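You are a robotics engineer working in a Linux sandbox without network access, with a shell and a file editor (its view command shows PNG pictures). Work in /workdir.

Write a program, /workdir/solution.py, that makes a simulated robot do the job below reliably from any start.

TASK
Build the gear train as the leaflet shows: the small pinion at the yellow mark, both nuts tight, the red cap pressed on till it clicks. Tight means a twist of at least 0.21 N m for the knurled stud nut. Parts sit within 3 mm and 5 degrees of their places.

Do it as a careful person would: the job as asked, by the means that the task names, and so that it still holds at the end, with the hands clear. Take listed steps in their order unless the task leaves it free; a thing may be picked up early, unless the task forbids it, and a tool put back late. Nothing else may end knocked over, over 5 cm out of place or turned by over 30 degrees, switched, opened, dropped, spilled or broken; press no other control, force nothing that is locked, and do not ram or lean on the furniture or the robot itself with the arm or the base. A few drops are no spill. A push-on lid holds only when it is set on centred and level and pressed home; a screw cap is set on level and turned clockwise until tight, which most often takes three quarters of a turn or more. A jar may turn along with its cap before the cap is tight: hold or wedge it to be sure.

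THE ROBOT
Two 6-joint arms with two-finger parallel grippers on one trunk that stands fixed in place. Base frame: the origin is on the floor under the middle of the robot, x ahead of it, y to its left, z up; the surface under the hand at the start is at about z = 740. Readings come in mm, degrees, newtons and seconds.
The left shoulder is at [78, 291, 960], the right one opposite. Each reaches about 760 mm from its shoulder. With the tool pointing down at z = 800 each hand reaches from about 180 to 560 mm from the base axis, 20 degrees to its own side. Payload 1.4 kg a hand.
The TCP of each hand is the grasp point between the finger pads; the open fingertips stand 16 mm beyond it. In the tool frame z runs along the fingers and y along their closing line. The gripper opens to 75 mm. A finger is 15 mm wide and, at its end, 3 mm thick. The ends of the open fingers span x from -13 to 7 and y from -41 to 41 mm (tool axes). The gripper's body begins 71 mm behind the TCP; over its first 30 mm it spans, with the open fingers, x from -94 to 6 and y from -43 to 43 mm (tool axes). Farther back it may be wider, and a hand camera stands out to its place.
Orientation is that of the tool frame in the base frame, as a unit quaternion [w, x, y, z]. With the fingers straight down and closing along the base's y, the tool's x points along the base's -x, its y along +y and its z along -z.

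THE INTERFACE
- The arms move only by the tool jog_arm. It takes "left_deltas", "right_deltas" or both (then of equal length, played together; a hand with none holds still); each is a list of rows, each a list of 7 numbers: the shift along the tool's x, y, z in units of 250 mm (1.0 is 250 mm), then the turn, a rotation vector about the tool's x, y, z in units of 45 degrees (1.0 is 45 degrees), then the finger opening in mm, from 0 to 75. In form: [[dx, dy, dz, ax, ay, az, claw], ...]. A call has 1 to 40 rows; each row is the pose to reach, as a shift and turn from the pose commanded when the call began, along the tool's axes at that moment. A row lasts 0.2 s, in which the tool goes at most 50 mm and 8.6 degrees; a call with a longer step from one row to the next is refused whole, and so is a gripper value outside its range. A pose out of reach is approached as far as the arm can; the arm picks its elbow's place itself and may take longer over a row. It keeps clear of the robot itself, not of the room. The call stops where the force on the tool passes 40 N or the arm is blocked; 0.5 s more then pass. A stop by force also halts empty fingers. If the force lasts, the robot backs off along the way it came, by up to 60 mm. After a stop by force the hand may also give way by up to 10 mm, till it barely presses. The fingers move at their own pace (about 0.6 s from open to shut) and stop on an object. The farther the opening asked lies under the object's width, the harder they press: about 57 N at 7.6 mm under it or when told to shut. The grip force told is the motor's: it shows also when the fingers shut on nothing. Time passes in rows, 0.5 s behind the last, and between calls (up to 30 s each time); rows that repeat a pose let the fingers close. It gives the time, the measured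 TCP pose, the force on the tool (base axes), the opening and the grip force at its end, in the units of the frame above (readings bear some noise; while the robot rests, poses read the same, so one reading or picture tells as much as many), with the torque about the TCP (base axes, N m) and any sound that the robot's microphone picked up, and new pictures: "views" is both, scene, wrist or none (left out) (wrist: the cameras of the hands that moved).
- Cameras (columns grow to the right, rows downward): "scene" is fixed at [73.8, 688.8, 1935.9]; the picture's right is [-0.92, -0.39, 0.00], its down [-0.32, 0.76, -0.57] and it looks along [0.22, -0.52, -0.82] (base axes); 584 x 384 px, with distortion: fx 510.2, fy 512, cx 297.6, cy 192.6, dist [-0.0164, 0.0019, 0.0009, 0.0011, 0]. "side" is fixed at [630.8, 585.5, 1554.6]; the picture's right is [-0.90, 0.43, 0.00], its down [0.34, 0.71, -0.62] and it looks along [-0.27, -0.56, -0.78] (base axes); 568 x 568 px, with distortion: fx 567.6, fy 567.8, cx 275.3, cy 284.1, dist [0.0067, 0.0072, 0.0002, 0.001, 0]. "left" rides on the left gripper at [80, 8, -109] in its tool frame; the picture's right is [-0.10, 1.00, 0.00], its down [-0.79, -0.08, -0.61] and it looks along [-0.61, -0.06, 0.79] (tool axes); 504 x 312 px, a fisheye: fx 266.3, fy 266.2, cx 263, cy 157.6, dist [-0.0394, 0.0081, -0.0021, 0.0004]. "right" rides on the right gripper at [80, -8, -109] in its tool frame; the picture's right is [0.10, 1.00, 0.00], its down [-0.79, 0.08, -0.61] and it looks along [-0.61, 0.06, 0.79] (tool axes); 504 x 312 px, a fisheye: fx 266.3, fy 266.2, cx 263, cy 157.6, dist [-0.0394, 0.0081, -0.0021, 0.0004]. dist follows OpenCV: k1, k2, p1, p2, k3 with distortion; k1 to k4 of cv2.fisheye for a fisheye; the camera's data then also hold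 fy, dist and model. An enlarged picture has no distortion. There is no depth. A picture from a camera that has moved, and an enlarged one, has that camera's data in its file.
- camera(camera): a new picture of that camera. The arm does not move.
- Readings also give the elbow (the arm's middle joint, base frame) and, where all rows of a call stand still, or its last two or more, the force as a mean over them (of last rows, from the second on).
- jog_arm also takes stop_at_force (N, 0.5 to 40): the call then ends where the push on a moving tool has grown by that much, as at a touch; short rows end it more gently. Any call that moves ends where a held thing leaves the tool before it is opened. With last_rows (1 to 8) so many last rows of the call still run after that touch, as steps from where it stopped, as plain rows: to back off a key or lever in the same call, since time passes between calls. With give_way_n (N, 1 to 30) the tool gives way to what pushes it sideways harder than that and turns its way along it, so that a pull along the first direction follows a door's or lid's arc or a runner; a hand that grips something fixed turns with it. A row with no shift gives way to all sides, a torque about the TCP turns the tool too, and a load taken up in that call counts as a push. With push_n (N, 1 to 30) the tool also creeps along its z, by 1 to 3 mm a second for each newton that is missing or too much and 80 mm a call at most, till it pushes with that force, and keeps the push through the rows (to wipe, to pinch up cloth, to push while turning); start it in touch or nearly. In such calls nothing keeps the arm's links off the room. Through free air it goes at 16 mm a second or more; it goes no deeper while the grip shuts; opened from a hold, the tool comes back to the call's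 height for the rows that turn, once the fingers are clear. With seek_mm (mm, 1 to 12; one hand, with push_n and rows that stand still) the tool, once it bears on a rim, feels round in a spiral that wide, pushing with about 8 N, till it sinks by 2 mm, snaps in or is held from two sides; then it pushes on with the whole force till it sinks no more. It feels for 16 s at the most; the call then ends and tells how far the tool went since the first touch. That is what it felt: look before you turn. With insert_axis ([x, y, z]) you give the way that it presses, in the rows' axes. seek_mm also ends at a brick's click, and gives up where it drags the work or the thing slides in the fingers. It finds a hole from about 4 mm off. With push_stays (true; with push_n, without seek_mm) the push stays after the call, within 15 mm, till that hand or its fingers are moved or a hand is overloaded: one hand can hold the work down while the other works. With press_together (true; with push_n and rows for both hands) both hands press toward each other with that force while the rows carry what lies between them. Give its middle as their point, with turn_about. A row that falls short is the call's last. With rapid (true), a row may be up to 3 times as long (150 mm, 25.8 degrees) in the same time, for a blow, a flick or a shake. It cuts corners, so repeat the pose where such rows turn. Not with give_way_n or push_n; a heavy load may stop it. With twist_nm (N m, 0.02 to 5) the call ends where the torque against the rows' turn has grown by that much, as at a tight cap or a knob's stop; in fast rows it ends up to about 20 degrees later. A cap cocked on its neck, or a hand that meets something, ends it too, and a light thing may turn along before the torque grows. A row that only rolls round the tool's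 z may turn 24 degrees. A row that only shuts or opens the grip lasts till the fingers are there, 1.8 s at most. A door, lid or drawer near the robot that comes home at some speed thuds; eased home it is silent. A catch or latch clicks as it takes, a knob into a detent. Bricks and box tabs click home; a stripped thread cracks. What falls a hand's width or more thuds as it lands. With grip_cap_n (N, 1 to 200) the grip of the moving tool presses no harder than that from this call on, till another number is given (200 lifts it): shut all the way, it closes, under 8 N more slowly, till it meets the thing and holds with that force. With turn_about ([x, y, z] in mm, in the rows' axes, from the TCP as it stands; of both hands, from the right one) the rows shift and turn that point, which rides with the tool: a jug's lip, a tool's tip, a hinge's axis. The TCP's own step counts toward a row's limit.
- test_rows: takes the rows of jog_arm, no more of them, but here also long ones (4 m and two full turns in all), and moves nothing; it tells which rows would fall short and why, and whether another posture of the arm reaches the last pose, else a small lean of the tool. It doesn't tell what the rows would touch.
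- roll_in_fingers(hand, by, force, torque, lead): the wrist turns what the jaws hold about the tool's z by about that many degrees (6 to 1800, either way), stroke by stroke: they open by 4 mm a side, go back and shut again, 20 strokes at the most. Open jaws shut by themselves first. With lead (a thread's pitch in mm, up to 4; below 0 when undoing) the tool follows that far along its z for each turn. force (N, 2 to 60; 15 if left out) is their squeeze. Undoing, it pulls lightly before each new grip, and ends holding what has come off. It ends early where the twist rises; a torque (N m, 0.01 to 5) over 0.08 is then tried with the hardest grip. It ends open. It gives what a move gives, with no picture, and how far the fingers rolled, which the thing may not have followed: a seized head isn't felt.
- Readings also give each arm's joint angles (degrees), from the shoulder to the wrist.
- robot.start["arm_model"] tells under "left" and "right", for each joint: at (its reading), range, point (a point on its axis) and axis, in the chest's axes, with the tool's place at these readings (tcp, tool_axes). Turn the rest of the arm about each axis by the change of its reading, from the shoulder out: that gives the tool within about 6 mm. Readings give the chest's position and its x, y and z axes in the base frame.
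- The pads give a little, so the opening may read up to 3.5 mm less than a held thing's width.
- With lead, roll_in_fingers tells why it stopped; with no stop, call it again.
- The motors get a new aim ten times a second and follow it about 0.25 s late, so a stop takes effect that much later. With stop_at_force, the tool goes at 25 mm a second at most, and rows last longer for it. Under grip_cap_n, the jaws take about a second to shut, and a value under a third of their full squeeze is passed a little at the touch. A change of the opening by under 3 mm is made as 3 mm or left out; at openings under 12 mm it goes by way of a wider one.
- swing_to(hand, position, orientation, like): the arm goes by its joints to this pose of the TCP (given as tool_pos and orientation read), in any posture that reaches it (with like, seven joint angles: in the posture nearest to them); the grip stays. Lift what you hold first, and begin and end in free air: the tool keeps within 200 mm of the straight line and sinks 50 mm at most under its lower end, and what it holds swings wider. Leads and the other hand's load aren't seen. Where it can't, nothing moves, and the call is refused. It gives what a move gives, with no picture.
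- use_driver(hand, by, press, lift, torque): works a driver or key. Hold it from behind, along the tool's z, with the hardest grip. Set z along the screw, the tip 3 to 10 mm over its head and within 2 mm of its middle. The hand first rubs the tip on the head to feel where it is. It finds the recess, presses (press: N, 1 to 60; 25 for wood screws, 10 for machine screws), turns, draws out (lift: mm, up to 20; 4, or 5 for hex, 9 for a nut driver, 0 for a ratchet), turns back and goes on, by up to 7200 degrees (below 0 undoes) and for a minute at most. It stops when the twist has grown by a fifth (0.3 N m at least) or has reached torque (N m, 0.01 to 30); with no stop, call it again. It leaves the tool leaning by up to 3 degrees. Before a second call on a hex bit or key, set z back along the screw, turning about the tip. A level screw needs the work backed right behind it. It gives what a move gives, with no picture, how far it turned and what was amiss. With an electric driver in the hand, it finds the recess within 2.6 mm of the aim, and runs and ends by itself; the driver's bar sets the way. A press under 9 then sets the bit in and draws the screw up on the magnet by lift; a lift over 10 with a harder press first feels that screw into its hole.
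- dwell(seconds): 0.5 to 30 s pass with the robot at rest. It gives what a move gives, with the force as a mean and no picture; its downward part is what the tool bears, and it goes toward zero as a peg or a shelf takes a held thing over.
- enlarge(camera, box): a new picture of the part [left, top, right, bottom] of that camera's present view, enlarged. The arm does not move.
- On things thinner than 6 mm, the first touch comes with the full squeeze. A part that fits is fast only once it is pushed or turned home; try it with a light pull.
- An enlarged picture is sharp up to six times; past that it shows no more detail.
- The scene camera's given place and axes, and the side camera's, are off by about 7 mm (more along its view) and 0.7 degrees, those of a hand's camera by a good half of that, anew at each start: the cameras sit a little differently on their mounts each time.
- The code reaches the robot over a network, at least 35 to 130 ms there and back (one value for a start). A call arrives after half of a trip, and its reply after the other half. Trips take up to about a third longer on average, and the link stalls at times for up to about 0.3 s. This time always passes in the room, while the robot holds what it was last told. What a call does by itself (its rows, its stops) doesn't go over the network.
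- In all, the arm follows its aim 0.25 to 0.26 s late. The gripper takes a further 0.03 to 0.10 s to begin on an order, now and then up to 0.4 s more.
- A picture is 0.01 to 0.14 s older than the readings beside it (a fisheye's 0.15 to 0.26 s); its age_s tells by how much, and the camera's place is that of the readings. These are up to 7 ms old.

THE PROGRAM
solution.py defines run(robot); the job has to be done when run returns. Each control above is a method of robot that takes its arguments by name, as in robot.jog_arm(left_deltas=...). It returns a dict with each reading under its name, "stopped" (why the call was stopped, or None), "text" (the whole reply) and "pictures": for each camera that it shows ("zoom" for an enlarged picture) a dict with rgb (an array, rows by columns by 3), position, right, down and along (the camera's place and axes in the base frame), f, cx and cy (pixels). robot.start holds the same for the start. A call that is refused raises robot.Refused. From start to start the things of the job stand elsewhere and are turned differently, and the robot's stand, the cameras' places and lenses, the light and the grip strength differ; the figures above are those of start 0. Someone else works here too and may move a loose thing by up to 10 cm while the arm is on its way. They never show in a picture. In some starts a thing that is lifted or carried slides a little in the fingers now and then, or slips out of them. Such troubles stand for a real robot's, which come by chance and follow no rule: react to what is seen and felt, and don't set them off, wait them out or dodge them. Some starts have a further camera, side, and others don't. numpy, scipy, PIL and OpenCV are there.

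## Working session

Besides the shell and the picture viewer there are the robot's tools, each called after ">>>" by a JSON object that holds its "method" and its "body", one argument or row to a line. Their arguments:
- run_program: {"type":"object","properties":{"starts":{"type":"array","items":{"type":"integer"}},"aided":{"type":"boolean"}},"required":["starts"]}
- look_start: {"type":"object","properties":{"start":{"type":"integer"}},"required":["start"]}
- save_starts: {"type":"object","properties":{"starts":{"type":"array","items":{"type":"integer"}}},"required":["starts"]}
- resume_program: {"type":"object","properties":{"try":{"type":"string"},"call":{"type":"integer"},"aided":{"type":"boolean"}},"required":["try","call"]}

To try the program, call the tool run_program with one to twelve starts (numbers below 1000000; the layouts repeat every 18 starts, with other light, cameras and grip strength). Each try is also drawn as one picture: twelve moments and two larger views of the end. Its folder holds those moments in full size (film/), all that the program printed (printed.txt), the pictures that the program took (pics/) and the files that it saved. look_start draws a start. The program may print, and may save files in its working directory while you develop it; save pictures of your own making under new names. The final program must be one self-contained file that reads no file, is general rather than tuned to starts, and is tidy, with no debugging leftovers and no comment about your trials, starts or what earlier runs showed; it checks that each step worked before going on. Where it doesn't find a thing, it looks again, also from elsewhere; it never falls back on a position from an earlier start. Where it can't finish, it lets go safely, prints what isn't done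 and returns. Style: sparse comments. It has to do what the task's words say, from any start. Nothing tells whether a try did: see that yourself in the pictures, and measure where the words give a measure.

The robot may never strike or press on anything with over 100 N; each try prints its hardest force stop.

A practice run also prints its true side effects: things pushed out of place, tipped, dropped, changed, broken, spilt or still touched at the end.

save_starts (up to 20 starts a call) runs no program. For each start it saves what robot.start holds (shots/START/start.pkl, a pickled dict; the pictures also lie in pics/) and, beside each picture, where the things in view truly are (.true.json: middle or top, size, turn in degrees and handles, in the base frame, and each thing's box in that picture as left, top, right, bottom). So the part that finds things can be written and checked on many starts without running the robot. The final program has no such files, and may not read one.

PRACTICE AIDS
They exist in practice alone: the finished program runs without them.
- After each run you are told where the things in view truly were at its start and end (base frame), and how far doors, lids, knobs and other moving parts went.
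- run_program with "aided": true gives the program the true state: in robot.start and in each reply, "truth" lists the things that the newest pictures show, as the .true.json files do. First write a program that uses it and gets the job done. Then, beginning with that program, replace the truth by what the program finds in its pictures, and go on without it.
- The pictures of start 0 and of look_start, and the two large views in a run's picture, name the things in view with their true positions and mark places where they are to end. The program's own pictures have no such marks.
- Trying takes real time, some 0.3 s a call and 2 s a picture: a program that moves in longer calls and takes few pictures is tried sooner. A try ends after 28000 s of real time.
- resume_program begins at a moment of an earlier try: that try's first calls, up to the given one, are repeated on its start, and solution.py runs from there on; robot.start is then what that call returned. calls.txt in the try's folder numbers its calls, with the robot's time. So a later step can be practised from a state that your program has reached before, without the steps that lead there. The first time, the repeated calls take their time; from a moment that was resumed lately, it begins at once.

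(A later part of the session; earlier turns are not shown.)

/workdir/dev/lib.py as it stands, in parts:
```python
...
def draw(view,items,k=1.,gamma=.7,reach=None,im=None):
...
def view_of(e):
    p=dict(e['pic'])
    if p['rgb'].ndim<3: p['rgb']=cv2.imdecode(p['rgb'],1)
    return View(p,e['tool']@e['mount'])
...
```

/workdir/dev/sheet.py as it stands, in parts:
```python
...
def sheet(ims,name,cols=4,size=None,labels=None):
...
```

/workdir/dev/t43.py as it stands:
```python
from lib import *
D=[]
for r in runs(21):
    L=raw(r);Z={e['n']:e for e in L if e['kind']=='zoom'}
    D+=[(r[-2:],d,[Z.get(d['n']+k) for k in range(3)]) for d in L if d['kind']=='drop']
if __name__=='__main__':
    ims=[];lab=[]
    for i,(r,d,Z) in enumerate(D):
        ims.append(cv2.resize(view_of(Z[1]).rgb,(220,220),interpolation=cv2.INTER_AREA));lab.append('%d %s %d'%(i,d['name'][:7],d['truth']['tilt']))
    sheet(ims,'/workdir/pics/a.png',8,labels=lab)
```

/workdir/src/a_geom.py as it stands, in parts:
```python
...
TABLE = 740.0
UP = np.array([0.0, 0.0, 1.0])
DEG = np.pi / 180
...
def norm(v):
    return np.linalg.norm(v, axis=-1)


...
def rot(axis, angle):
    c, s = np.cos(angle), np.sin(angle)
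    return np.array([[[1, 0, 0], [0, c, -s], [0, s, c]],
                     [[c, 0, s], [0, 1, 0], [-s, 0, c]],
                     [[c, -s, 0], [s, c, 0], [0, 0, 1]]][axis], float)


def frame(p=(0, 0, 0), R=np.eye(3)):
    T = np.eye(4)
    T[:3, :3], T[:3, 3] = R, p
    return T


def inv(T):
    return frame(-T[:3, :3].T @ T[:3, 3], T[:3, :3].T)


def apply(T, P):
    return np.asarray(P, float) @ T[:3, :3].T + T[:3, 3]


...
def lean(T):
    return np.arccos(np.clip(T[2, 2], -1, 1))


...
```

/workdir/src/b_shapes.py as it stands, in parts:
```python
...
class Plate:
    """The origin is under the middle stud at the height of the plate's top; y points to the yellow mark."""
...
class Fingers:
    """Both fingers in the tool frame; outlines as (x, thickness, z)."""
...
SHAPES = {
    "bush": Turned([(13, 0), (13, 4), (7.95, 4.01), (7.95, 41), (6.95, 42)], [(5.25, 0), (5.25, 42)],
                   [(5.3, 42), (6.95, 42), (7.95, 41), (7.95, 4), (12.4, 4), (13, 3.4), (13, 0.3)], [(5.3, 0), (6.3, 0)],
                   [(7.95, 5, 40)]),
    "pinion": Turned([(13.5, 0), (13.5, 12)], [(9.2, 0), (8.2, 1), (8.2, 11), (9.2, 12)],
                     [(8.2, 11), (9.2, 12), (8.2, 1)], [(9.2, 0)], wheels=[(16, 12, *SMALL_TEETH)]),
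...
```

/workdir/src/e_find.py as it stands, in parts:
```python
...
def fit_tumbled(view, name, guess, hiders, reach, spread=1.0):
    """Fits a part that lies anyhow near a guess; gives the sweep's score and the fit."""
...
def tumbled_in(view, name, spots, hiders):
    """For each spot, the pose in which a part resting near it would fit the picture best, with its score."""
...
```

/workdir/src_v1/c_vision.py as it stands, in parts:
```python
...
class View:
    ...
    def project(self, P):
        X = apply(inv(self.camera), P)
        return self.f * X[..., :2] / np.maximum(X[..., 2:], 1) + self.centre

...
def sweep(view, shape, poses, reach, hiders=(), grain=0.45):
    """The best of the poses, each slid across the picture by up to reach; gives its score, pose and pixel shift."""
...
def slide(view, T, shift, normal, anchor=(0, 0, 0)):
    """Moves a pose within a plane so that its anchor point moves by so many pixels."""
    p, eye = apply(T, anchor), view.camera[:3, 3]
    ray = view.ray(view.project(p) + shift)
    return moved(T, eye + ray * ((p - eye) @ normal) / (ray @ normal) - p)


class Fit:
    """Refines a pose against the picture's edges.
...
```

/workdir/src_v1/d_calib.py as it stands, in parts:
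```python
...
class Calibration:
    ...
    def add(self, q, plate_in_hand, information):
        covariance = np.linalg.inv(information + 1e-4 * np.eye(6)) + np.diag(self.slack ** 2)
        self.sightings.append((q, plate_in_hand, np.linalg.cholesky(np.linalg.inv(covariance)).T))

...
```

View /workdir/pics/a.png

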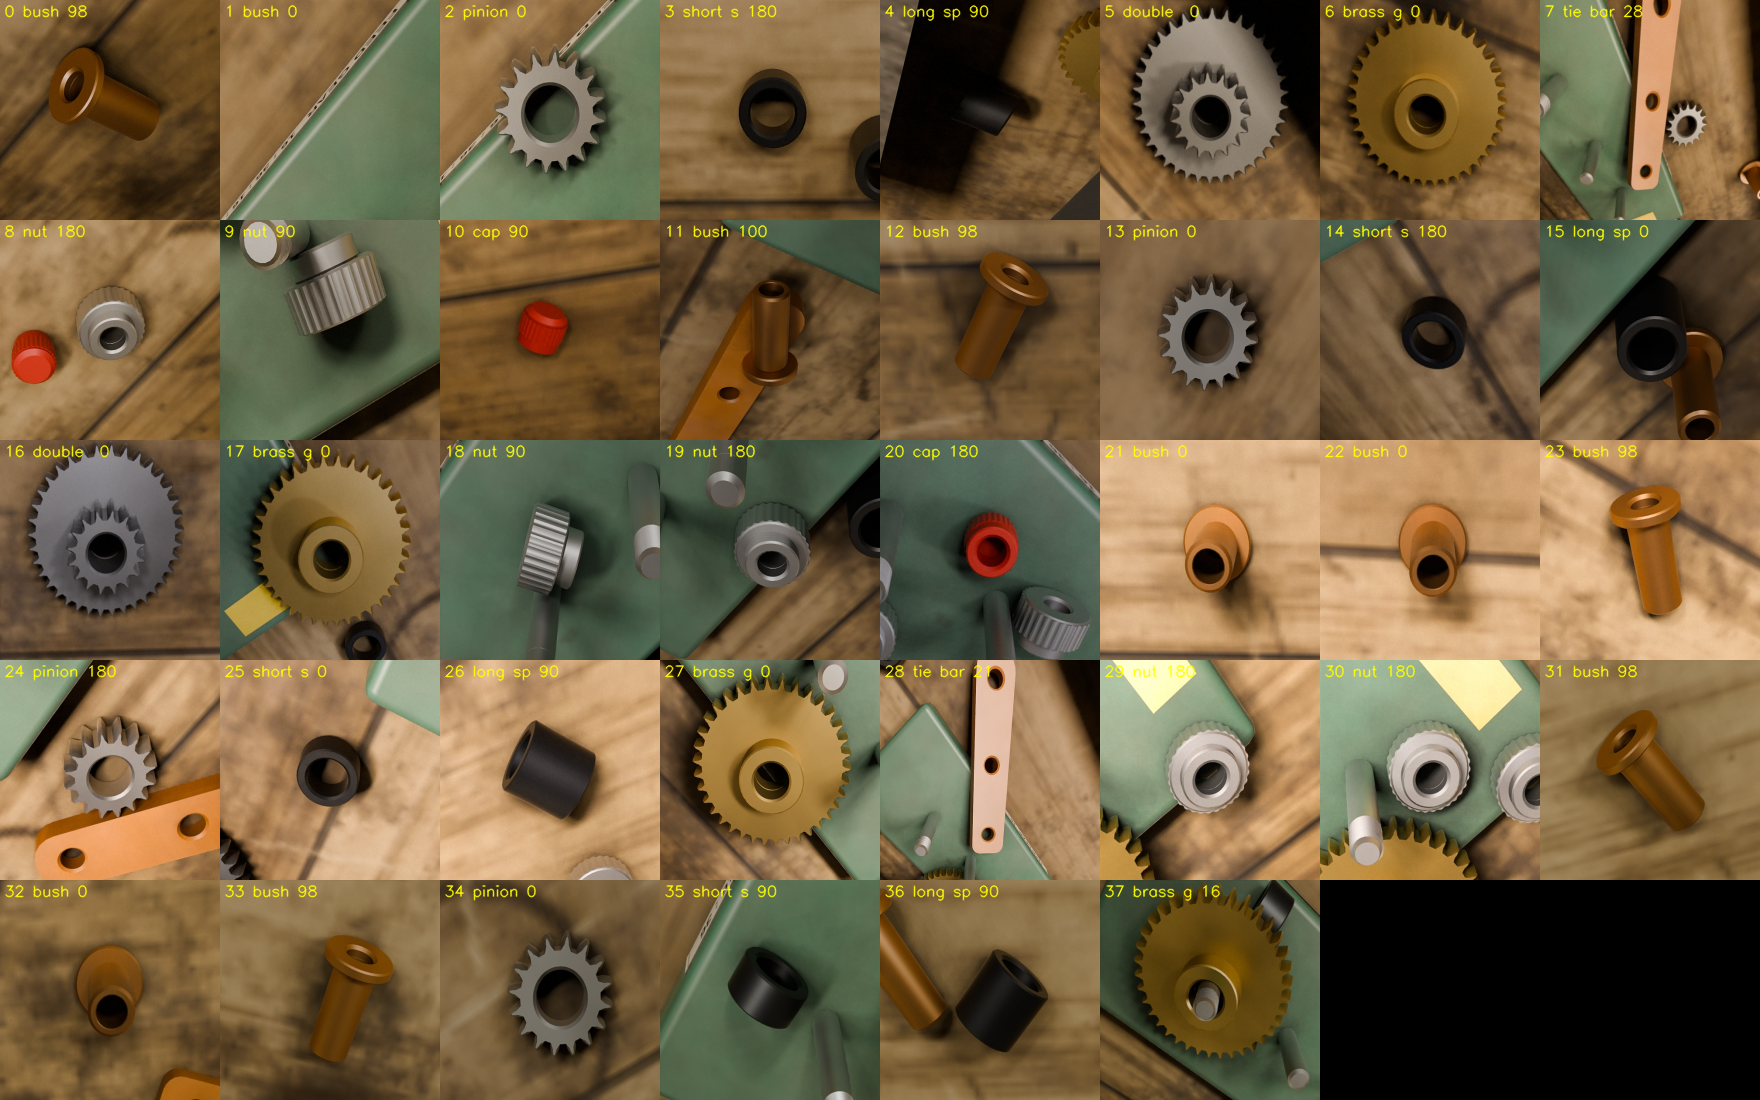

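```bash
cd /workdir; cat > dev/t44.py <<'E'
from t43 import *
out={}
for i,(r,d,Z) in list(enumerate(D))[int(sys.argv[1])::2]:
    v=view_of(Z[0]);name=d['name'];shape=SHAPES[name];hid=[(Fingers(Z[0]['opening']),Z[0]['tool'])];t0=time.time();P=d['plate']
    spots=[np.array([d['spot'][0]+x,d['spot'][1]+y,TABLE]) for x in(-62,0,62) for y in (-62,0,62)]
    spots+=[s+UP*22 for s in spots if (np.abs(apply(inv(P),s)[:2])<np.add(Plate.half,30)).all()]
    F=tumbled_in(v,name,spots,hid);t1=time.time()
    uc=v.project(d['centre']);keep=[]
    for s,T in F:
        u=v.project(apply(T,UP*shape.height/2))
        if all(norm(u-k[2])>12 for k in keep): keep.append((s,T,u))
    txt=''
    for s,T,u in keep[:4]:
        ok=norm(u-uc)<(25 if name!='tie bar' else 40)
        txt+=' %s%.2f/%d'%('*' if ok else '',s,lean(T)/DEG)
    good=[(s,T) for s,T in F if norm(v.project(apply(T,UP*shape.height/2))-uc)<(25 if name!='tie bar' else 40)][:3];res=[]
    for s,T in good:
        v1=view_of(Z[1]);sc,fit=fit_tumbled(v1,name,T,hid,6,1.5);res.append((sc,fit.support,fit.pose))
        txt+=' | %.2f %.2f l%d e%.0f'%(sc,fit.support,lean(fit.pose)/DEG,norm(apply(fit.pose,UP*shape.height/2)-d['centre']))
    out[i]=(F,res)
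    print(i,name,d['truth']['tilt'],txt,'%.0fs %.0fs'%(t1-t0,time.time()-t1),flush=True)
pickle.dump(out,open('/tmp/tum%s.pkl'%sys.argv[1],'wb'))
E
(python dev/t44.py 0 > /tmp/a0.txt & python dev/t44.py 1 > /tmp/a1.txt; wait); cat /tmp/a0.txt /tmp/a1.txt | sort -n
```

```text
0 bush 98  0.17/25 0.16/82 0.15/50 0.15/25 | 0.20 0.74 l93 e6 | 0.20 0.71 l93 e6 | 0.16 0.50 l67 e7 2s 0s
1 bush 0  0.15/82 0.13/82 0.13/82 0.12/82 4s 0s
2 pinion 0  *0.22/0 0.22/90 0.19/90 0.19/90 | 0.22 0.96 l0 e1 | 0.24 0.86 l10 e2 | 0.24 0.84 l9 e3 3s 0s
3 short spacer 180  0.23/25 *0.22/0 0.21/90 0.20/90 | 0.30 0.89 l0 e1 | 0.29 0.64 l16 e2 | 0.26 0.91 l0 e1 2s 0s
4 long spacer 90  0.17/90 0.16/90 0.16/90 0.16/90 3s 0s
5 double gear 0  *0.24/0 0.08/45 0.07/45 0.06/45 | 0.26 1.00 l0 e0 | 0.17 0.46 l12 e7 | 0.21 1.00 l0 e0 3s 1s
6 brass gear 0  *0.15/0 0.08/45 0.07/45 0.07/45 | 0.26 0.90 l0 e2 | 0.28 0.90 l0 e2 | 0.16 0.45 l11 e5 4s 1s
7 tie bar 28  *0.28/90 0.27/90 0.26/90 0.25/90 | 0.25 0.77 l90 e34 | 0.17 0.39 l90 e18 | 0.16 0.46 l5 e28 18s 1s
8 nut 180  0.22/90 0.20/90 0.20/90 0.20/90 | 0.24 0.84 l179 e1 | 0.16 0.62 l6 e6 | 0.15 0.57 l4 e4 2s 0s
9 nut 90  0.22/90 0.20/90 *0.17/90 0.16/90 | 0.12 0.65 l89 e3 | 0.16 0.77 l82 e38 | 0.14 0.61 l76 e19 3s 0s
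10 cap 90  *0.18/25 0.11/25 0.10/90 0.09/90 | 0.17 0.60 l16 e24 | 0.16 0.62 l13 e19 | 0.17 0.49 l164 e16 1s 0s
11 bush 100  0.15/82 0.15/50 0.15/130 0.15/130 | 0.17 0.75 l95 e5 | 0.14 0.44 l39 e17 3s 0s
12 bush 98  *0.15/82 *0.15/82 0.13/82 0.12/82 | 0.14 0.66 l92 e9 | 0.13 0.44 l84 e13 | 0.16 0.50 l92 e9 2s 0s
13 pinion 0  0.26/90 0.24/90 0.23/90 *0.19/0 | 0.24 0.96 l0 e2 | 0.27 0.80 l11 e3 | 0.24 0.73 l23 e4 2s 0s
14 short spacer 180  *0.20/25 0.17/90 0.16/90 0.15/90 | 0.21 0.63 l34 e21 | 0.21 0.87 l0 e2 | 0.21 0.49 l8 e11 2s 0s
15 long spacer 0  0.20/50 *0.20/0 0.19/50 0.19/50 | 0.27 0.89 l0 e1 | 0.17 0.68 l3 e8 | 0.20 0.33 l36 e8 3s 0s
16 double gear 0  *0.13/14 0.09/45 0.09/45 0.08/45 | 0.13 0.37 l13 e6 | 0.14 0.39 l11 e12 | 0.12 0.33 l19 e5 4s 1s
17 brass gear 0  *0.26/0 0.11/0 0.11/152 0.10/27 | 0.26 0.92 l0 e2 | 0.19 0.51 l14 e10 | 0.20 0.50 l13 e11 6s 1s
18 nut 90  0.22/90 0.22/90 0.21/90 0.20/90 | 0.10 0.53 l90 e36 5s 0s
19 nut 180  0.20/90 0.19/90 *0.18/180 0.17/50 | 0.22 0.75 l178 e2 | 0.18 0.56 l168 e17 | 0.15 0.51 l7 e10 2s 0s
20 cap 180  0.16/25 0.15/25 *0.15/130 0.14/90 | 0.19 0.57 l142 e12 | 0.16 0.55 l141 e28 | 0.14 0.44 l143 e5 2s 0s
21 bush 0  *0.16/0 0.14/180 0.14/180 *0.12/180 | 0.27 0.91 l0 e1 | 0.14 0.35 l178 e2 | 0.14 0.57 l13 e6 2s 0s
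22 bush 0  *0.23/0 0.18/25 *0.12/25 0.12/82 | 0.26 0.95 l0 e2 | 0.15 0.44 l16 e9 2s 0s
23 bush 98  0.17/82 0.14/82 0.14/82 0.11/82 | 0.10 0.43 l12 e7 2s 0s
24 pinion 180  0.23/50 0.22/90 0.22/50 0.17/50 | 0.15 0.50 l8 e2 3s 0s
25 short spacer 0  *0.27/0 0.18/90 0.18/90 0.17/90 | 0.29 0.93 l0 e1 | 0.22 0.65 l5 e8 | 0.23 0.66 l5 e8 2s 0s
26 long spacer 90  0.23/90 0.19/90 0.16/90 *0.16/90 | 0.18 0.92 l90 e1 | 0.21 0.57 l103 e7 | 0.17 0.94 l89 e2 2s 0s
27 brass gear 0  *0.20/0 0.08/27 0.08/45 0.07/45 | 0.18 0.52 l9 e7 | 0.18 0.53 l9 e7 | 0.18 0.46 l12 e12 8s 1s
28 tie bar 21  *0.29/12 0.27/90 0.25/90 0.24/90 | 0.20 0.53 l16 e4 | 0.18 0.46 l24 e4 | 0.16 0.48 l5 e2 15s 1s
29 nut 180  0.21/90 *0.18/180 0.18/90 0.18/90 | 0.21 0.78 l173 e3 | 0.17 0.42 l10 e43 | 0.15 0.52 l12 e7 3s 0s
30 nut 180  0.21/180 *0.20/180 0.19/90 0.19/90 | 0.20 0.90 l179 e1 | 0.18 0.51 l2 e29 | 0.17 0.57 l14 e4 3s 0s
31 bush 98  0.18/25 0.17/82 0.16/82 0.16/82 | 0.15 0.77 l94 e12 | 0.15 0.77 l94 e11 2s 0s
32 bush 0  *0.20/0 0.20/180 0.17/25 0.15/82 | 0.26 0.95 l0 e2 | 0.13 0.48 l16 e13 4s 0s
33 bush 98  0.20/25 0.16/82 0.15/82 0.15/82 | 0.15 0.49 l84 e16 | 0.15 0.51 l84 e16 2s 0s
34 pinion 0  *0.23/25 0.20/90 0.19/90 0.18/90 | 0.22 0.81 l16 e5 | 0.23 0.78 l19 e5 2s 0s
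35 short spacer 90  0.23/90 0.22/90 *0.17/90 0.17/50 | 0.19 0.94 l90 e1 | 0.13 0.38 l77 e16 | 0.19 0.95 l89 e1 2s 0s
36 long spacer 90  0.23/90 0.23/90 0.23/90 0.17/90 | 0.20 0.89 l90 e5 | 0.22 0.57 l99 e13 | 0.22 0.53 l99 e14 2s 0s
37 brass gear 16  *0.15/14 0.11/45 0.09/45 0.08/45 | 0.19 0.88 l15 e0 | 0.18 0.89 l15 e0 | 0.14 0.33 l16 e18 9s 1s
```

```bash
cd /workdir; cat > dev/t45.py <<'E'
from t43 import *
ims=[];lab=[]
for i in [0,12,31,33,9,18,10,20,30,36,7,28]:
    r,d,Z=D[i];name=d['name'];shape=SHAPES[name];v=view_of(Z[1]);hid=[(Fingers(Z[1]['opening']),Z[1]['tool'])];tl=d['truth']['tilt']*DEG
    if name=='tie bar': Rs=[rot(2,a*DEG)@rot(1,s*tl) for a in range(0,180,3) for s in(-1,1)]
    else: Rs=[rot(2,a*DEG)@rot(1,tl) for a in range(0,360,6)]
    s,T,sh=sweep(v,shape,[frame(d['centre']-R[:,2]*shape.height/2,R) for R in Rs],5,hid);T=slide(v,T,sh,UP,UP*shape.height/2)
    f=Fit([v],shape,T,[1,1,5,5,5,1],[2,1.2,.8,.5,.5],hid,frame(apply(T,UP*shape.height/2)))
    print(i,name,'%.2f %.2f'%(s,f.support),apply(f.pose,UP*shape.height/2)-d['centre'],lean(f.pose)/DEG)
    ims.append(draw(v,[(shape,f.pose,hid)],.9));lab.append(i)
sheet(ims,'/workdir/pics/a.png',4,labels=lab)
E
python dev/t45.py
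```

```text
0 bush 0.25 0.91 [-1.02  2.33 -0.54] 98.15909764798175
12 bush 0.20 0.86 [-3.05  1.15  0.73] 97.75581225343117
31 bush 0.16 0.77 [3.47 2.42 0.05] 97.93767728910252
33 bush 0.19 0.86 [4.13 5.68 0.08] 97.9712633689362
9 nut 0.14 0.76 [0.   0.2  0.36] 89.58363911876295
18 nut 0.14 0.65 [ 0.37 -0.45  0.35] 89.92949097312989
10 cap 0.21 0.73 [-1.4  -3.37 -0.16] 90.37751313346133
20 cap 0.26 0.79 [-1.41 -0.97 -0.25] 179.53427359138354
30 nut 0.23 0.91 [-0.51  0.06 -0.02] 179.8261110323245
36 long spacer 0.22 0.87 [ 3.8   3.59 -0.62] 90.4663963960746
7 tie bar 0.16 0.42 [-3.7   1.1  -0.09] 27.686573977230076
28 tie bar 0.19 0.41 [-0.88  0.11  0.18] 20.27672470675945
```

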